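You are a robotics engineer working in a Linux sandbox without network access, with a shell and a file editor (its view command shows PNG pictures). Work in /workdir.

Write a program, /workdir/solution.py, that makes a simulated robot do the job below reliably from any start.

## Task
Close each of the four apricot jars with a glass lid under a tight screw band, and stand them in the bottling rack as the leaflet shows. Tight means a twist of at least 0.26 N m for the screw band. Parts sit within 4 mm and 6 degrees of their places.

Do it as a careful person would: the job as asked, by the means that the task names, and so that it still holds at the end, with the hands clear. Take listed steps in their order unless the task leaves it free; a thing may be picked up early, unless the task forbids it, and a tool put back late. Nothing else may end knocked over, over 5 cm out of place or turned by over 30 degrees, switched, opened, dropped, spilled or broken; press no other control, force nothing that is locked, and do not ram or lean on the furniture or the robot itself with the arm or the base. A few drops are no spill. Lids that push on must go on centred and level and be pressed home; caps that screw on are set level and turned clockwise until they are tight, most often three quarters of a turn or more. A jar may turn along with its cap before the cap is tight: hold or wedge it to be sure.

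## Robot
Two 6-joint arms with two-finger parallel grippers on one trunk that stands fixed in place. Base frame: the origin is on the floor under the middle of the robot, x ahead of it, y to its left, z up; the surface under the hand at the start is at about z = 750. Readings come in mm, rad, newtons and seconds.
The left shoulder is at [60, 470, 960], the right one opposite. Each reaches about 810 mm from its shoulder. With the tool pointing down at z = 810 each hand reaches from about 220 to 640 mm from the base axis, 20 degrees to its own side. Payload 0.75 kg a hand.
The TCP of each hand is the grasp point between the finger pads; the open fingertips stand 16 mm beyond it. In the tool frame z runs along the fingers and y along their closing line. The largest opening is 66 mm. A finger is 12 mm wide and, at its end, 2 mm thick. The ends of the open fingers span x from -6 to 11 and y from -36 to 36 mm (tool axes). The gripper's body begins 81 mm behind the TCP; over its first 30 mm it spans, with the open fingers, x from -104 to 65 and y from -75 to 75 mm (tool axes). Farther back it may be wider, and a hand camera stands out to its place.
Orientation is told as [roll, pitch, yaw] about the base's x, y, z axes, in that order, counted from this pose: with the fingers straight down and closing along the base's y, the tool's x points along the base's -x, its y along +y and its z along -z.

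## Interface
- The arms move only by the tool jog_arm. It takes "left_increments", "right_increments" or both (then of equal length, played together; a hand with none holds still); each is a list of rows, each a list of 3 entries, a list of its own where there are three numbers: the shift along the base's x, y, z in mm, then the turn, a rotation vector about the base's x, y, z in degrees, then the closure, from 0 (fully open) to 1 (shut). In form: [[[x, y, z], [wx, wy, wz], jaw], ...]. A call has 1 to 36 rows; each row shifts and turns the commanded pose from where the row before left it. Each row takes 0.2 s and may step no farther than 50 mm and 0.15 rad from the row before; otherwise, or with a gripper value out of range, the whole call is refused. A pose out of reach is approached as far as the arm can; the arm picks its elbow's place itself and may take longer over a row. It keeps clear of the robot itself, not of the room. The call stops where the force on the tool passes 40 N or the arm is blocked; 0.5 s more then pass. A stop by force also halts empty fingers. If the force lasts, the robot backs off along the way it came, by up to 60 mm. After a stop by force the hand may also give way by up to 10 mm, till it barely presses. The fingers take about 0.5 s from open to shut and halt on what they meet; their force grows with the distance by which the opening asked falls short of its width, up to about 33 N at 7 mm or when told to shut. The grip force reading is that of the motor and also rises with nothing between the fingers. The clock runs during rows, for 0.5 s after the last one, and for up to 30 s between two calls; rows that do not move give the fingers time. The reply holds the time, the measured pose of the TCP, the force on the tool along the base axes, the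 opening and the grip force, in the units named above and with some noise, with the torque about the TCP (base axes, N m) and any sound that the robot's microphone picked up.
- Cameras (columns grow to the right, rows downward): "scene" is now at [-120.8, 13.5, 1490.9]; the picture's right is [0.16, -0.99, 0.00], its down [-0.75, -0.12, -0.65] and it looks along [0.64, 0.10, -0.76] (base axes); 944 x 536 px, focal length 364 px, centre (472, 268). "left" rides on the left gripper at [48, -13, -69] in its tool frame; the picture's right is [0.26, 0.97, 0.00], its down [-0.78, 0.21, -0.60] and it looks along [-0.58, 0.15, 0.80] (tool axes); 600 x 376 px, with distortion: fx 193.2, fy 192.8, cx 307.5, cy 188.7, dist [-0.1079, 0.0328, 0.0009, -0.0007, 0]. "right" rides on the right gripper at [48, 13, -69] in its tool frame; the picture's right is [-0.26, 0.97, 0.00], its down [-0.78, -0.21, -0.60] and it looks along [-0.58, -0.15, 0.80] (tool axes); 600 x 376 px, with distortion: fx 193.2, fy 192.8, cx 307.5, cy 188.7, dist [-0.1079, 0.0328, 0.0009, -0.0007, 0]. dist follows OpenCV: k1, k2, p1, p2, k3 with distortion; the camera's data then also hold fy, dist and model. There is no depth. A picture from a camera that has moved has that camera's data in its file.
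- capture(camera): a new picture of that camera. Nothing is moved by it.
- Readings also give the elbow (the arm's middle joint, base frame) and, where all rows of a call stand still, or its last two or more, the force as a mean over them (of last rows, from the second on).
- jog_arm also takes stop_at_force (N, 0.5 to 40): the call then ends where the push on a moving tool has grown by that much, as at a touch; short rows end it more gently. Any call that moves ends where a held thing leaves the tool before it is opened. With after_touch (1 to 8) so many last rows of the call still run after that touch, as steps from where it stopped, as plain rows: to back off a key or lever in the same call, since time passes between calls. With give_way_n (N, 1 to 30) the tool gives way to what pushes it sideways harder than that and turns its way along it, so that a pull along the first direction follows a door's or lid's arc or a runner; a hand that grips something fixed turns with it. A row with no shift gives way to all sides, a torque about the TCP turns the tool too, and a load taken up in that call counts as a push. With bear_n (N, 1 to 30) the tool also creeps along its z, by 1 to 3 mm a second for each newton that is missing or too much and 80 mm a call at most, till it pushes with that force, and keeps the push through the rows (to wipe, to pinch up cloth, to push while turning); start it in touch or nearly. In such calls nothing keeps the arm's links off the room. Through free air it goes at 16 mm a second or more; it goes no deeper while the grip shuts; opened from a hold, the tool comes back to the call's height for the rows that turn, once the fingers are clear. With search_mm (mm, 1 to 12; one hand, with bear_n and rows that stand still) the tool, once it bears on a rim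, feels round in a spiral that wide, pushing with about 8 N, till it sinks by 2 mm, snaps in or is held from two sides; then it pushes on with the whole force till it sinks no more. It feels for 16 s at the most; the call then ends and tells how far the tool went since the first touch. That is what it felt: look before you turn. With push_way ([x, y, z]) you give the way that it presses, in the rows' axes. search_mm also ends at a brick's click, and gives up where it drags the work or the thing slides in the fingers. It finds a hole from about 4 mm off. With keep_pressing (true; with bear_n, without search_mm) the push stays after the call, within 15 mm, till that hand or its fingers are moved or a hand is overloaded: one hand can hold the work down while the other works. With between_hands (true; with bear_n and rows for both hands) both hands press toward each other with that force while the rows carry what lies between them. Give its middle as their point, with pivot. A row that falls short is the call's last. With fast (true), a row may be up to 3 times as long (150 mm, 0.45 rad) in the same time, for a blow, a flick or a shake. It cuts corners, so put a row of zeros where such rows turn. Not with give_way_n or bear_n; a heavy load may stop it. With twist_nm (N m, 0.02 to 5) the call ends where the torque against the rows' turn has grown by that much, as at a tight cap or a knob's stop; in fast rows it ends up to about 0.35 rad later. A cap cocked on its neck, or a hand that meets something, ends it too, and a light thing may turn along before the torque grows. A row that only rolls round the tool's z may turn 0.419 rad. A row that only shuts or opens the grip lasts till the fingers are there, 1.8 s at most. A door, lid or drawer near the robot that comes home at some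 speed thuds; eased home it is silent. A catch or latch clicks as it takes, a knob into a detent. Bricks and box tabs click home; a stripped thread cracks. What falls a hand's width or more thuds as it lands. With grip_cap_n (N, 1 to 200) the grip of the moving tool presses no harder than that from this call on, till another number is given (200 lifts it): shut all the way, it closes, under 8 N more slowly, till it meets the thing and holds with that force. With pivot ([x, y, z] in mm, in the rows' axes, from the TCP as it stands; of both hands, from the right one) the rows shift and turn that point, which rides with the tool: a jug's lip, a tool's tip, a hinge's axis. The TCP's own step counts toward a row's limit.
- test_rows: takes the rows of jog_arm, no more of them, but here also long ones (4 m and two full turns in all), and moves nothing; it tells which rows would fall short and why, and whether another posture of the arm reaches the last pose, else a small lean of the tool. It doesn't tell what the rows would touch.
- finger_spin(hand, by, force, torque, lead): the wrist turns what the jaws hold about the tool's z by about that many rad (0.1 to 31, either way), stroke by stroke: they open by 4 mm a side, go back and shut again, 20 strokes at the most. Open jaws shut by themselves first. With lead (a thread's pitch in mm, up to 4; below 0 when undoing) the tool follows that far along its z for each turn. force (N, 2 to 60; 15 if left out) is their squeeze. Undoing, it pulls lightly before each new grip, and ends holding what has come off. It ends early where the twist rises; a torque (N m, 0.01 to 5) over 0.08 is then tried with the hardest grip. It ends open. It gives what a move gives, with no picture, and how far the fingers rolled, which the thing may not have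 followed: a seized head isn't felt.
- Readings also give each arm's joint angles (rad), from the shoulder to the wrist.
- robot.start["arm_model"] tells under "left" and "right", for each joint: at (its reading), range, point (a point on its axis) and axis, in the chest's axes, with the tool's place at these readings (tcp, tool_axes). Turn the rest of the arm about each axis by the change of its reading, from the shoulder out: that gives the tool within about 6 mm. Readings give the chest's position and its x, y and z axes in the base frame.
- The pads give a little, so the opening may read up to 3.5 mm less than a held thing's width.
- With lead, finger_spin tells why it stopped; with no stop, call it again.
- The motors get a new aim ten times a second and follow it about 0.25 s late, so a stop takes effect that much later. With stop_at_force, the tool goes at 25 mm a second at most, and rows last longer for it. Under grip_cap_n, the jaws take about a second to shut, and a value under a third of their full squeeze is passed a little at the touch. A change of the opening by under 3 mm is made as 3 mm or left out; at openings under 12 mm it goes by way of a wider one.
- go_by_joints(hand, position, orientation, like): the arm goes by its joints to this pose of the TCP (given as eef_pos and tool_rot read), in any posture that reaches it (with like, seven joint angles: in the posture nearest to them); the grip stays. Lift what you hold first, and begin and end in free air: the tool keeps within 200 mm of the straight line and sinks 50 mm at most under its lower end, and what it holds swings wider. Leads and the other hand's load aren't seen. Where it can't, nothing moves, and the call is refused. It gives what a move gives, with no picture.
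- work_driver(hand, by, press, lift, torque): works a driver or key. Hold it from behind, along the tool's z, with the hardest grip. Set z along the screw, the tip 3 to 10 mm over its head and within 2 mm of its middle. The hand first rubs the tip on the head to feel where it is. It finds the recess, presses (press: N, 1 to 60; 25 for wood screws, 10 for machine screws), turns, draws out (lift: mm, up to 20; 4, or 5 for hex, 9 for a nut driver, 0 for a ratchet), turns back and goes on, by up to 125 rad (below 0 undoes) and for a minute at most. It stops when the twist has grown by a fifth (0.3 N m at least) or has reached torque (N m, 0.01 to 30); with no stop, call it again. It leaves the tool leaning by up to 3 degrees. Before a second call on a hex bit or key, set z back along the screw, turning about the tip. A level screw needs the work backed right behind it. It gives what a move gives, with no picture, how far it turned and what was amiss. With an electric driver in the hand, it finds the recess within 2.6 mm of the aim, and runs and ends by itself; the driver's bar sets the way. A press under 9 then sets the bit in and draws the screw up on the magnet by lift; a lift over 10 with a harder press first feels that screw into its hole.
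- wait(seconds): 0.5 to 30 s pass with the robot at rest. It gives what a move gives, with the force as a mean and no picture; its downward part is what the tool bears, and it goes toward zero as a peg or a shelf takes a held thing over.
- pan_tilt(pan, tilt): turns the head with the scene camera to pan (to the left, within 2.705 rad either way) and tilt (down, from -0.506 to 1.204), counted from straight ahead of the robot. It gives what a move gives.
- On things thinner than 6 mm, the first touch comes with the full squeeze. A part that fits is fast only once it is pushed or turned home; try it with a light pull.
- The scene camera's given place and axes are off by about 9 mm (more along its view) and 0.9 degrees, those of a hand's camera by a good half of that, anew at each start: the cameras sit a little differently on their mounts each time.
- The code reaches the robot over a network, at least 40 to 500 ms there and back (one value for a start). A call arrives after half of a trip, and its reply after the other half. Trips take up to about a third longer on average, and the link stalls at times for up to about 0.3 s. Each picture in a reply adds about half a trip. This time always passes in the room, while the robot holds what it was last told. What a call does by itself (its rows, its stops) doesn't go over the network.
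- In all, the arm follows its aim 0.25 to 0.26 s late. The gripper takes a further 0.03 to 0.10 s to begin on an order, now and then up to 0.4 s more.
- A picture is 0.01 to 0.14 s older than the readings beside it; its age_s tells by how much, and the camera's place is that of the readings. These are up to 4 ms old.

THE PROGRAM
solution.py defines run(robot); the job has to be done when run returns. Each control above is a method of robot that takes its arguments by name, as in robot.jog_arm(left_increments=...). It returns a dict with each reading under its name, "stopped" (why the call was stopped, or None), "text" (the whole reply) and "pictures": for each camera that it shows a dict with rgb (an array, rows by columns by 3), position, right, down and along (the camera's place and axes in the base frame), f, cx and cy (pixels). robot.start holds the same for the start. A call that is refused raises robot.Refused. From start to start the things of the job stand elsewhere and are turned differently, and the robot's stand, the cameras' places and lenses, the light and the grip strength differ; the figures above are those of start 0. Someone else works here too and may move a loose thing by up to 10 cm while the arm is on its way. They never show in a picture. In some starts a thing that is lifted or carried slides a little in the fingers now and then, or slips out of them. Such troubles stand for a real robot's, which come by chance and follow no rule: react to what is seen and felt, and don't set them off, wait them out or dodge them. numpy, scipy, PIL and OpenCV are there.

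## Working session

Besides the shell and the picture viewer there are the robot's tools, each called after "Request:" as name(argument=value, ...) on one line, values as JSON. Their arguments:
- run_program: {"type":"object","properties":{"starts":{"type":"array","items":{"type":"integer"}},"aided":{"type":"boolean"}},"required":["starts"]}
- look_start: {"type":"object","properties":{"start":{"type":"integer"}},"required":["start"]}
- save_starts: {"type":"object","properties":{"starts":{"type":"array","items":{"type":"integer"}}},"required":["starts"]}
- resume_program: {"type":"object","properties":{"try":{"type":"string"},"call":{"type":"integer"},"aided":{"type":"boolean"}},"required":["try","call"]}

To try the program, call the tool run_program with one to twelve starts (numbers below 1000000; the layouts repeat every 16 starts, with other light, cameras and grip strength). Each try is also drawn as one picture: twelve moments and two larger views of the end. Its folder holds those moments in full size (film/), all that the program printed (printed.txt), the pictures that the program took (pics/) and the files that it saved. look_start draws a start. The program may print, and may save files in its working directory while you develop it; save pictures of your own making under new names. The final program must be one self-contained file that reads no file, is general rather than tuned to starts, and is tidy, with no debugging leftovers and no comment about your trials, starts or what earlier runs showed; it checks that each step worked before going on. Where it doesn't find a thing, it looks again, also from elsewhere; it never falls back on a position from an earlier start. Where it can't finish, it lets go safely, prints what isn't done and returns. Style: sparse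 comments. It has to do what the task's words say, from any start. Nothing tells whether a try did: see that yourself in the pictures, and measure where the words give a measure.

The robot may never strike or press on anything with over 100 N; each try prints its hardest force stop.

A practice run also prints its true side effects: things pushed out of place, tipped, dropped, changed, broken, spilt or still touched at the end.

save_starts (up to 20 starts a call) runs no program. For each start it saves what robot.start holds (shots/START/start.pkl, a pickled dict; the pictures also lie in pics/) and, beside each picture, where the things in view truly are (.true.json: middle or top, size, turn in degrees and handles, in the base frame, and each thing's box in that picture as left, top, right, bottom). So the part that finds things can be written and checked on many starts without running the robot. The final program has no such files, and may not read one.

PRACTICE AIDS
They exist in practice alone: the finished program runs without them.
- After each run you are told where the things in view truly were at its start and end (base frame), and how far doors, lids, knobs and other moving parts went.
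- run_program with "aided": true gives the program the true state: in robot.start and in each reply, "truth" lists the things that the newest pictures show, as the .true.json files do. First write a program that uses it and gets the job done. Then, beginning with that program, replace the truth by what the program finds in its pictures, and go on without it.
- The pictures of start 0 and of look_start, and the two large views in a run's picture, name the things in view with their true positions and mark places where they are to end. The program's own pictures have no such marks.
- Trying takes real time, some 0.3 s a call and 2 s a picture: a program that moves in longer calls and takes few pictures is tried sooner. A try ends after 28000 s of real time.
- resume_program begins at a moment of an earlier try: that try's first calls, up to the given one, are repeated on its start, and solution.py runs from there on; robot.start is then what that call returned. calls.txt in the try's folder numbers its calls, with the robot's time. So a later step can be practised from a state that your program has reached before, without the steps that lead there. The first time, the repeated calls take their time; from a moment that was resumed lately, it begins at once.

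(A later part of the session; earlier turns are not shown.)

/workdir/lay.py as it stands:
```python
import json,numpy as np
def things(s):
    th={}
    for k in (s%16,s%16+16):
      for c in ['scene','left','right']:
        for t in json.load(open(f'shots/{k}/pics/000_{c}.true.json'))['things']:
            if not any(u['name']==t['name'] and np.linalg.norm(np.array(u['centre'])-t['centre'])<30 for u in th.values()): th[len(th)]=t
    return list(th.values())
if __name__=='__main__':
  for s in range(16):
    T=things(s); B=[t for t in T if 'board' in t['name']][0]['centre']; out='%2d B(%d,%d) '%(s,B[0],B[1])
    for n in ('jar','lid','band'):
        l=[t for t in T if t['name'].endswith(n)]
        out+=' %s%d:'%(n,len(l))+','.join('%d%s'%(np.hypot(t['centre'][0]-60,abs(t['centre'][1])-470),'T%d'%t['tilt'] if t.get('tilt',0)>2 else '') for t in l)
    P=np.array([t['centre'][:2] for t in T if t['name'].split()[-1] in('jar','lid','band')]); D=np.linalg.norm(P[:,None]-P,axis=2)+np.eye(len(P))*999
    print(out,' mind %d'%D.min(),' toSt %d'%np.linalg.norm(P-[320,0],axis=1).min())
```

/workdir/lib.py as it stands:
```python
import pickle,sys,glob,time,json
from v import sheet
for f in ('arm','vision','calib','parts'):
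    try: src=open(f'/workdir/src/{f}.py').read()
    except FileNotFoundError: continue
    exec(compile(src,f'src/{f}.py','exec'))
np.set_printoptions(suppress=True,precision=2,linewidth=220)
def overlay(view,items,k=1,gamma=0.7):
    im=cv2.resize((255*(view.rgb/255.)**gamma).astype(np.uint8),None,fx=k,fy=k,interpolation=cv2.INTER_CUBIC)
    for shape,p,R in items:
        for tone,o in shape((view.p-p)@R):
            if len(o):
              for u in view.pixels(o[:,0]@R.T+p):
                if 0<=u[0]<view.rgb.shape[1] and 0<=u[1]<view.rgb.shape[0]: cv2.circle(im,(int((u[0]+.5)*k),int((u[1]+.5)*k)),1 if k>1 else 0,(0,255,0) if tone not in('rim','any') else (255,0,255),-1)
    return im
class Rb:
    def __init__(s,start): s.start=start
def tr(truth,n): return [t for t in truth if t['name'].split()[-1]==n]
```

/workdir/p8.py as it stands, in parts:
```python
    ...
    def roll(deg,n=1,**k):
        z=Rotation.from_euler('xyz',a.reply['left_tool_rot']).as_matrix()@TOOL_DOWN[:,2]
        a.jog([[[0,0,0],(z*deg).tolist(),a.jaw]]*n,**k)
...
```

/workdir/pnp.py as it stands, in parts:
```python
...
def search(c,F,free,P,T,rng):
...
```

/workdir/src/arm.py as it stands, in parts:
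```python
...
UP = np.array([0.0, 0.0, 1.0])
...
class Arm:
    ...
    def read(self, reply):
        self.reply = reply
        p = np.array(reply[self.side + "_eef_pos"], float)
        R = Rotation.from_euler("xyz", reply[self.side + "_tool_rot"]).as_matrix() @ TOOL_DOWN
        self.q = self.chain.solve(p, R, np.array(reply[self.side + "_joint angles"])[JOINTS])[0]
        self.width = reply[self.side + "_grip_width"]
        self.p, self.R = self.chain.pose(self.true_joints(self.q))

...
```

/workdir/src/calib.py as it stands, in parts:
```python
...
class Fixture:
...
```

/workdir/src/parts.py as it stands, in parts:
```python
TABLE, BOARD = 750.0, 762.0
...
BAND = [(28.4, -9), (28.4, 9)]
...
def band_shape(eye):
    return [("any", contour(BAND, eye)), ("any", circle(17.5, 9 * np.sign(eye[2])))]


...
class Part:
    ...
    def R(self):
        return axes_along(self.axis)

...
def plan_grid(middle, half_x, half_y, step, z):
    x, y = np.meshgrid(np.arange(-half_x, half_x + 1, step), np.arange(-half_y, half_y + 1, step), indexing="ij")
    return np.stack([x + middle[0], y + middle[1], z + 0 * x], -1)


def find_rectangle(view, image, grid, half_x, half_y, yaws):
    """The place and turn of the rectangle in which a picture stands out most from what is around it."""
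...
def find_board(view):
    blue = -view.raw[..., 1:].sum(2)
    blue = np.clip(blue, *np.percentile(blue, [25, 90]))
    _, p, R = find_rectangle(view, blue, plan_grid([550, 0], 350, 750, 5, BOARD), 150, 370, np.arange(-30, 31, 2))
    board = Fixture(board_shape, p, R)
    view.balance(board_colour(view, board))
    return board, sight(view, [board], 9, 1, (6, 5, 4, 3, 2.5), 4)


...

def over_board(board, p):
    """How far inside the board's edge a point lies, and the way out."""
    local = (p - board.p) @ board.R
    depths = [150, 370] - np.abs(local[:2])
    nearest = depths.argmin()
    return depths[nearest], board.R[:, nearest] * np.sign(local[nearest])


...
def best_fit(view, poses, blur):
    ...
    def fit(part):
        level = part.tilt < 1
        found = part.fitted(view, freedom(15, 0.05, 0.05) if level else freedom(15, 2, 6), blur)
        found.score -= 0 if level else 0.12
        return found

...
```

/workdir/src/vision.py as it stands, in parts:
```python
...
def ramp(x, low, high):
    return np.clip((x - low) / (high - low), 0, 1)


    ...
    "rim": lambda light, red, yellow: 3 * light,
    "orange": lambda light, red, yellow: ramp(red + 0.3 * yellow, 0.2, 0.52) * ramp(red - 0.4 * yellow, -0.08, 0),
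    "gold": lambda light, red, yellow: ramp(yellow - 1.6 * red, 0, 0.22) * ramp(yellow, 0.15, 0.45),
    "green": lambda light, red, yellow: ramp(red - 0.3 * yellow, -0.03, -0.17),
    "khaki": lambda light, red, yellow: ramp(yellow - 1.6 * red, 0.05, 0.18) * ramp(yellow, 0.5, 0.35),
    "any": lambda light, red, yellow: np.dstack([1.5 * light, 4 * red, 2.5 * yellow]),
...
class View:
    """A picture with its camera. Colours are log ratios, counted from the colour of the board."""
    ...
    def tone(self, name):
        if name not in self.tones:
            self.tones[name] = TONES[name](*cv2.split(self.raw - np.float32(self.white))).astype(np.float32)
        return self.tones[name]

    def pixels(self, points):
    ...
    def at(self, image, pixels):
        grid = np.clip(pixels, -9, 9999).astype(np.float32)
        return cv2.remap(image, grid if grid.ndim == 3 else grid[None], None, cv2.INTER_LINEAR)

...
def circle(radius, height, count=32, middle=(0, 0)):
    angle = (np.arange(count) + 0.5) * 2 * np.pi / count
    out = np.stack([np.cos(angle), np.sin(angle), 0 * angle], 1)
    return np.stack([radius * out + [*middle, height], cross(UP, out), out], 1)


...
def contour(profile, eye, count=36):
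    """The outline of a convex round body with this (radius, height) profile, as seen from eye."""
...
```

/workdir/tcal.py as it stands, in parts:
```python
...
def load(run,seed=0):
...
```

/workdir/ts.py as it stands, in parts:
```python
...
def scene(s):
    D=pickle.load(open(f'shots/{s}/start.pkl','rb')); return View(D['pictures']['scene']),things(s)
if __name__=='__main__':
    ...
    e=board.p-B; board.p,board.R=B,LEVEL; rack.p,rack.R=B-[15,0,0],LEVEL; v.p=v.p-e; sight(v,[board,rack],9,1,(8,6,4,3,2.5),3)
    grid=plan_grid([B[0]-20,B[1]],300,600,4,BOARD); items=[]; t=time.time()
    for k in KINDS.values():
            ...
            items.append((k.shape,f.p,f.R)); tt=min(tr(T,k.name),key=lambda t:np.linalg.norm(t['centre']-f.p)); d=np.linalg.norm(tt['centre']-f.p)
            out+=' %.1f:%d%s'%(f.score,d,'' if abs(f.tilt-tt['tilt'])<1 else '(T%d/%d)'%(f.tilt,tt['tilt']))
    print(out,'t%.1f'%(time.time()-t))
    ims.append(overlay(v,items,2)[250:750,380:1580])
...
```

View /tmp/a.png

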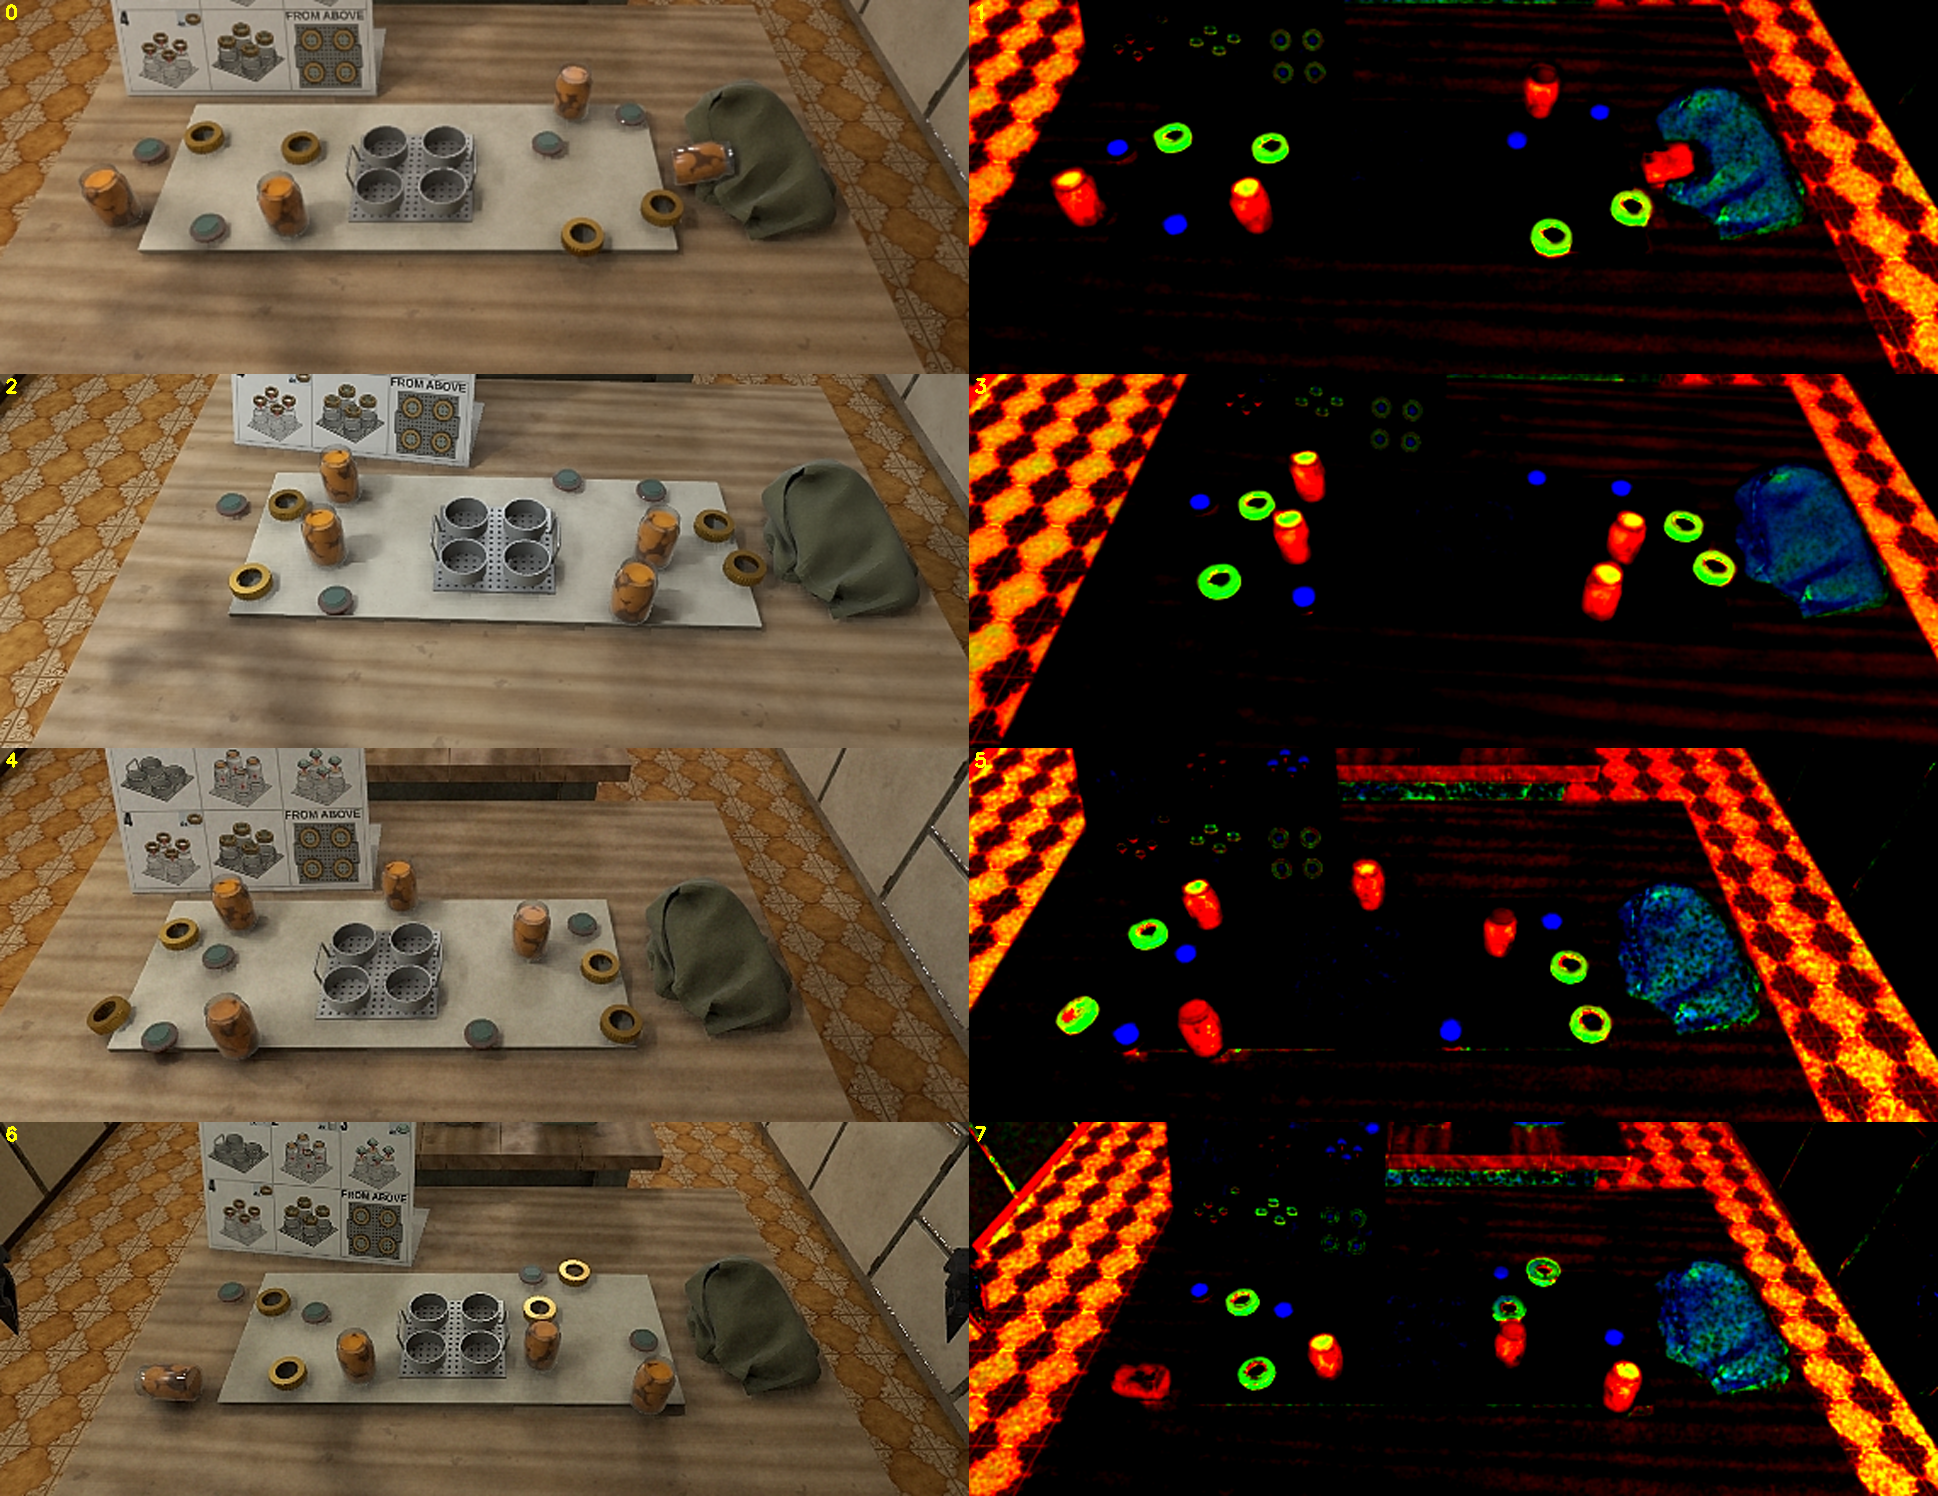

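```bash
cd /workdir; python3 - <<'E'
s=open('src/vision.py').read()
s=s.replace('ramp(red - 0.3 * yellow, -0.03, -0.17)','ramp(red, -0.02, -0.18) * ramp(yellow, 0.22, 0.1)')
s=s.replace('ramp(yellow - 1.6 * red, 0.05, 0.18) * ramp(yellow, 0.5, 0.35)','ramp(yellow - 1.6 * red, 0.05, 0.15) * ramp(light, -0.3, -0.5)')
s=s.replace('ramp(red + 0.3 * yellow, 0.2, 0.52) * ramp(red - 0.4 * yellow, -0.08, 0)','ramp(red + 0.3 * yellow, 0.2, 0.48) * ramp(red - 0.4 * yellow, -0.08, 0)')
s=s.replace('ramp(yellow - 1.6 * red, 0, 0.22) * ramp(yellow, 0.15, 0.45)','ramp(yellow - 1.6 * red, -0.05, 0.15) * ramp(yellow, 0.15, 0.5)')
open('src/vision.py','w').write(s)
s=open('src/parts.py').read()
s=s.replace('[("any", contour(BAND, eye)), ("any", circle(17.5, 9 * np.sign(eye[2])))]','[("gold", contour(BAND, eye)), ("any", circle(17.5, 9 * np.sign(eye[2])))]')
s=s.replace('found.score -= 0 if level else 0.12','found.score -= 0 if level else 0.3 if part.kind.name == "jar" else 0.15')
s=s.replace('''def over_board(''','''def table_span(view, board):
    """How far the table reaches to the right and left of the board's middle; the floor is orange."""
    local = plan_grid([0, 0], 250, 900, 5, TABLE - BOARD)
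    plan = cv2.GaussianBlur(view.at(view.tone("orange"), view.pixels(local @ board.R.T + board.p)), (0, 0), 3)
    y = local[0, np.median(plan, 0) > 0.22, 1]
    return max(y[y < -400], default=-900), min(y[y > 400], default=900)


def keep_to_table(view, board, span):
    edge = np.linspace(0, 1, 40)[:, None]
    corners = np.array([[-400, span[0] + 5, -12], [400, span[0] + 5, -12], [400, span[1] - 5, -12], [-400, span[1] - 5, -12]])
    rim = np.vstack([a + edge * (b - a) for a, b in zip(corners, np.roll(corners, 1, 0))]) @ board.R.T + board.p
    rim = rim[(rim - view.p) @ view.R[:, 2] > 20]
    view.clear &= cv2.fillPoly(np.zeros_like(view.clear), [np.int32(view.pixels(rim).clip(-3000, 3000))], 1)


def find_cloth(view, grid):
    """Points on the surface of the big khaki heap, which is hidden from further search."""
    disc = cv2.getStructuringElement(cv2.MORPH_ELLIPSE, (23, 23))
    khaki = np.uint8(cv2.GaussianBlur(view.tone("khaki"), (0, 0), 1.5) > 0.4) & view.clear
    heap = cv2.morphologyEx(cv2.morphologyEx(khaki, cv2.MORPH_CLOSE, disc[8:15, 8:15]), cv2.MORPH_OPEN, disc)
    view.clear &= 1 - heap
    plan = view.at(heap, view.pixels(grid + UP * 10))
    depth = cv2.distanceTransform(plan, cv2.DIST_L2, 3) * (grid[1, 0, 0] - grid[0, 0, 0])
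    points = grid * [1, 1, 0] + UP * (TABLE + np.minimum(20 + 1.2 * depth, 115))[..., None]
    return points[::5, ::5][plan[::5, ::5] > 0]


def over_board(''')
open('src/parts.py','w').write(s)
s=open('ts.py').read()
s=s.replace("grid=plan_grid([B[0]-20,B[1]],300,600,4,BOARD);","grid=plan_grid([B[0]-20,B[1]],300,600,4,BOARD); span=table_span(v,board); keep_to_table(v,board,span); cl=find_cloth(v,grid); out='%2d %d %d c%d'%(s,*span,len(cl));")
s=s.replace("D=pickle.load(open(f'shots/{s}/start.pkl','rb')); return View(D['pictures']['scene']),things(s)","""if s<0: return View(pickle.load(open(f'runs/017_start{-s}/cal.pkl','rb'))['scene']),things(-s)
    D=pickle.load(open(f'shots/{s}/start.pkl','rb')); return View(D['pictures']['scene']),things(s)""")
s=s.replace("print(out,'t%.1f'%(time.time()-t))","print(out)")
open('ts.py','w').write(s)
E
python3 ts.py -36 -37 -38 -39 -42 -45 -12 -2 $(seq 16 31)
```

```text
-36 -635 555 c109 | jar 0.9:3(T0/73) 1.1:3 1.3:1 1.0:2 0.7:248(T0/73) | band 1.5:1 1.4:1 1.6:1 | lid 1.4:3 1.3:3 1.2:8 1.2:5
-37 -630 555 c131 | jar 1.1:2 1.3:4 1.2:2 1.1:2 0.6:140(T98/0) | band 1.6:2 1.6:1 1.4:1 | lid 1.4:2 1.4:2 1.2:5 1.2:5
-38 -645 570 c129 | jar 1.2:3 1.3:2 1.2:1 1.1:5 | band 1.5:1(T25/20) 1.6:2 1.4:2 1.4:4 | lid 1.4:3 1.4:2 1.4:3 1.4:2
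-39 -635 550 c131 | jar 1.3:6 1.0:2 1.4:1 1.2:4 0.8:332 | band 1.5:1 1.6:0 0.7:10 | lid 1.4:3 1.4:2 1.2:5 1.0:17(T0/30)
-42 -640 550 c127 | jar 1.3:1 1.2:3 1.1:5 1.0:5 | band 1.6:2 1.5:1 0.7:13 | lid 1.3:2 1.3:3 1.1:7
-45 -635 565 c126 | jar 1.3:3 1.2:3 1.1:5 0.7:2(T96/90) | band 1.6:1 1.6:0 1.2:2 1.2:2 | lid 1.4:2 1.4:2 1.2:6 1.2:5
-12 -625 550 c126 | jar 1.1:3 1.2:3 1.1:5 0.9:2 | band 1.5:1(T20/19) 1.4:2 1.1:9 1.4:3 | lid 1.3:2 1.2:3 1.1:6 1.2:6
-2 -625 550 c124 | jar 1.3:3 1.2:3 1.2:3 1.0:4 0.6:200 | band 1.6:1(T21/18) 1.6:1 1.5:1 | lid 1.5:1 1.4:2 1.4:2 1.3:2
16 -900 900 c0 | jar 1.4:257 0.7:74 0.7:183(T79/0) 0.7:259(T93/0) 0.7:133(T100/0) | band 0.8:451(T0/19) 0.7:450 0.8:355 0.7:278 0.6:135(T0/19) | lid 1.3:335 1.6:292 0.6:255 0.9:291 0.6:72
17 -630 635 c118 | jar 1.1:3 1.1:4 0.7:11 0.6:3 | band 1.6:2 1.6:1 1.3:4 0.8:7 | lid 1.5:4 1.3:2 1.4:2 1.1:16(T24/0)
18 -635 550 c125 | jar 1.2:2 1.2:2 1.0:5 0.7:29 | band 1.5:1(T24/18) 1.4:3 1.6:1 0.9:13 | lid 1.3:1 1.4:2 1.3:2 0.9:13
19 -900 900 c0 | jar 0.7:122(T98/0) 0.7:180 1.1:365 0.6:267(T81/0) 0.6:263(T86/0) | band 1.0:200 1.1:299 0.9:276 0.9:353 0.6:418 | lid 1.5:199 1.3:81
20 -635 565 c70 | jar 1.3:0 1.1:5 0.7:249(T0/73) | band 1.5:3 1.7:2 0.8:13 | lid 1.4:1 1.3:3 1.1:6 0.6:171 0.7:363
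21 -630 550 c114 | jar 1.1:1 1.0:4 1.1:4 0.8:22 | band 1.5:2 1.7:2 1.4:2 1.6:2 | lid 1.4:2 1.3:2 1.2:4 1.1:7
22 -640 560 c121 | jar 1.3:2 1.2:1 1.1:4 0.8:14(T90/0) | band 1.7:2 1.5:1(T26/20) 0.8:10 | lid 1.4:2 1.3:1 1.3:2
23 -635 850 c129 | jar 1.3:4 1.0:2 1.4:1 1.2:6 | band 1.6:1 1.6:1 0.7:350 1.6:1 0.6:291 | lid 1.5:2 1.3:2 1.2:5 1.2:11(T34/30)
24 -630 550 c124 | jar 1.4:1 1.1:3 1.0:5 0.8:3 | band 1.4:1(T27/24) 1.5:1 1.3:4 1.4:2 | lid 1.5:2 1.4:1 1.3:3 1.2:5
25 -635 560 c124 | jar 1.1:2 1.0:4 0.8:125 | band 1.5:2 1.2:2 1.5:0 | lid 1.5:3 1.4:3 1.3:2 1.3:2 0.7:283
26 -635 555 c129 | jar 1.3:3 1.2:5 0.9:4 0.7:0 | band 1.7:0 0.6:11 0.8:13 1.3:1 | lid 1.4:1 1.4:3 1.3:3 0.8:14(T43/33)
27 -640 565 c123 | jar 1.0:5 1.1:3 0.8:2 0.7:104 | band 1.5:3 1.6:2 1.5:1 | lid 1.6:0 1.4:0 1.5:2
28 -900 900 c0 | jar 1.3:127 0.6:333(T94/0) | band 0.9:310(T0/19) 1.0:290 0.7:305 0.7:170 0.8:225 | lid 1.5:401 1.5:501
29 -630 570 c129 | jar 1.1:5 1.0:3 1.1:2 0.7:28(T0/90) | band 1.4:3 1.4:2 1.3:2 0.7:10 | lid 1.4:3 1.3:3 1.1:7 1.2:7
30 -630 565 c96 | jar 1.3:2 1.1:4 1.2:8 0.8:3 0.7:181 | band 1.3:2 0.8:7 1.3:2 | lid 1.4:2 1.3:2 1.3:4
31 -630 625 c136 | jar 1.3:6 1.3:0 1.2:2 0.7:307(T89/0) 0.9:3 | band 0.7:315 0.8:363 0.9:413 1.6:1 1.6:1 | lid 1.4:2 1.4:2 1.4:3 0.8:6(T31/38)
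```

```bash
cd /workdir; python3 - <<'E'
s=open('src/vision.py').read()
s=s.replace('ramp(yellow - 1.6 * red, 0.05, 0.15) * ramp(light, -0.3, -0.5)','ramp(yellow - 1.6 * red, 0.05, 0.15) * ramp(yellow, 0.5, 0.35)')
open('src/vision.py','w').write(s)
s=open('src/parts.py').read()
a=s.index('    blue = -view.raw'); b=s.index('    board = Fixture(')
s=s[:a]+'''    grid = plan_grid([550, 0], 350, 750, 5, BOARD)
    light, red, yellow = cv2.split(view.raw - np.median(view.at(view.raw, view.pixels(grid[20:-20, 50:-50])), (0, 1)))
    pale = ramp(red + yellow, 0, -0.25) * ramp(light, -0.4, 0)
    _, p, R = find_rectangle(view, pale, grid, 150, 370, np.arange(-30, 31, 2))
'''+s[b:]
open('src/parts.py','w').write(s)
s=open('ts.py').read()
s=s.replace("out+=' %.1f:%d%s'%(f.score,d,","out+=' %.1f:%s%s'%(f.score,'%d'%d if d<4.5 or d>40 else str((f.p-tt['centre']).round().astype(int)),")
open('ts.py','w').write(s)
E
python3 ts.py -36 -37 -38 -39 -42 -45 -12 -2 0 16 19 28
```

```text
-36 -635 555 c110 | jar 0.9:3(T0/73) 1.1:3 1.3:1 1.0:2 0.7:248(T0/73) | band 1.5:1 1.4:1 1.6:1 | lid 1.4:3 1.3:3 1.2:[-6 -5  0] 1.2:[-5 -1  0]
-37 -630 555 c131 | jar 1.1:2 1.3:4 1.2:2 1.1:2 | band 1.6:1 1.4:1 1.6:2 1.7:1 | lid 1.4:2 1.4:2 1.2:[-4 -4  0] 1.2:[-4 -2  0]
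-38 -645 570 c129 | jar 1.2:3 1.3:2 1.2:0 1.1:[ 4 -3  0] | band 1.5:1(T25/20) 1.6:2 1.4:2 1.4:[-5  0  0] | lid 1.4:3 1.4:2 1.4:3 1.4:2
-39 -635 550 c131 | jar 1.3:[ 6 -3  0] 1.0:2 1.4:1 1.2:[4 2 0] 0.8:332 | band 1.5:1 1.6:0 0.7:[  2 -10   0] | lid 1.4:3 1.4:2 1.2:[-5 -3  0] 1.0:[  8 -14  -8](T0/30)
-42 -640 550 c128 | jar 1.3:1 1.2:3 1.1:[4 3 0] 1.0:[-4  4  0] | band 1.6:2 1.5:1 0.7:[-14   0   0] | lid 1.3:2 1.3:3 1.1:[-5 -6  0]
-45 -635 565 c127 | jar 1.3:3 1.2:3 1.1:[5 2 0] 0.7:2(T96/90) | band 1.6:1 1.6:0 1.2:2 1.2:2 | lid 1.4:2 1.4:2 1.2:[-5 -4  0] 1.2:[-5 -2  0]
-12 -630 550 c126 | jar 1.1:3 1.2:3 1.1:[4 3 0] 0.9:2 | band 1.5:1(T20/19) 1.5:2 1.1:[-10  -2   0] 1.4:3 | lid 1.3:2 1.2:3 1.1:[-5 -3  0] 1.2:[-5 -3  0]
-2 -625 550 c125 | jar 1.3:3 1.2:3 1.2:3 1.0:4 0.6:200 | band 1.6:1(T21/18) 1.6:1 1.5:1 | lid 1.5:1 1.4:2 1.4:2 1.3:2
 0 -635 550 c128 | jar 1.3:[6 2 0] 1.1:[3 5 0] 1.0:3 0.9:1 | band 1.7:2 1.5:0(T22/19) 1.5:2 1.7:0 | lid 1.5:2 1.4:3 1.4:2 1.0:4
16 -635 550 c130 | jar 1.2:[6 1 0] 1.1:[4 6 0] 1.1:4 0.9:2 | band 1.5:0(T24/19) 1.4:3 1.6:0 1.4:2 | lid 1.5:2 1.4:3 1.4:3 1.1:3 0.6:181
19 -900 900 c250 | jar 0.7:280(T86/0) | band 0.8:142 0.8:332 0.8:236 0.7:237 0.9:125 | lid 1.4:245 0.8:372 0.7:352
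28 -630 550 c96 | jar 1.4:1 1.2:1 1.0:2 | band 1.6:1 1.6:2 1.6:2 1.6:2 | lid 1.4:1 1.4:0 1.2:[-4 -2  0] 1.3:[-4 -2  0] 0.7:205(T37/0)
```

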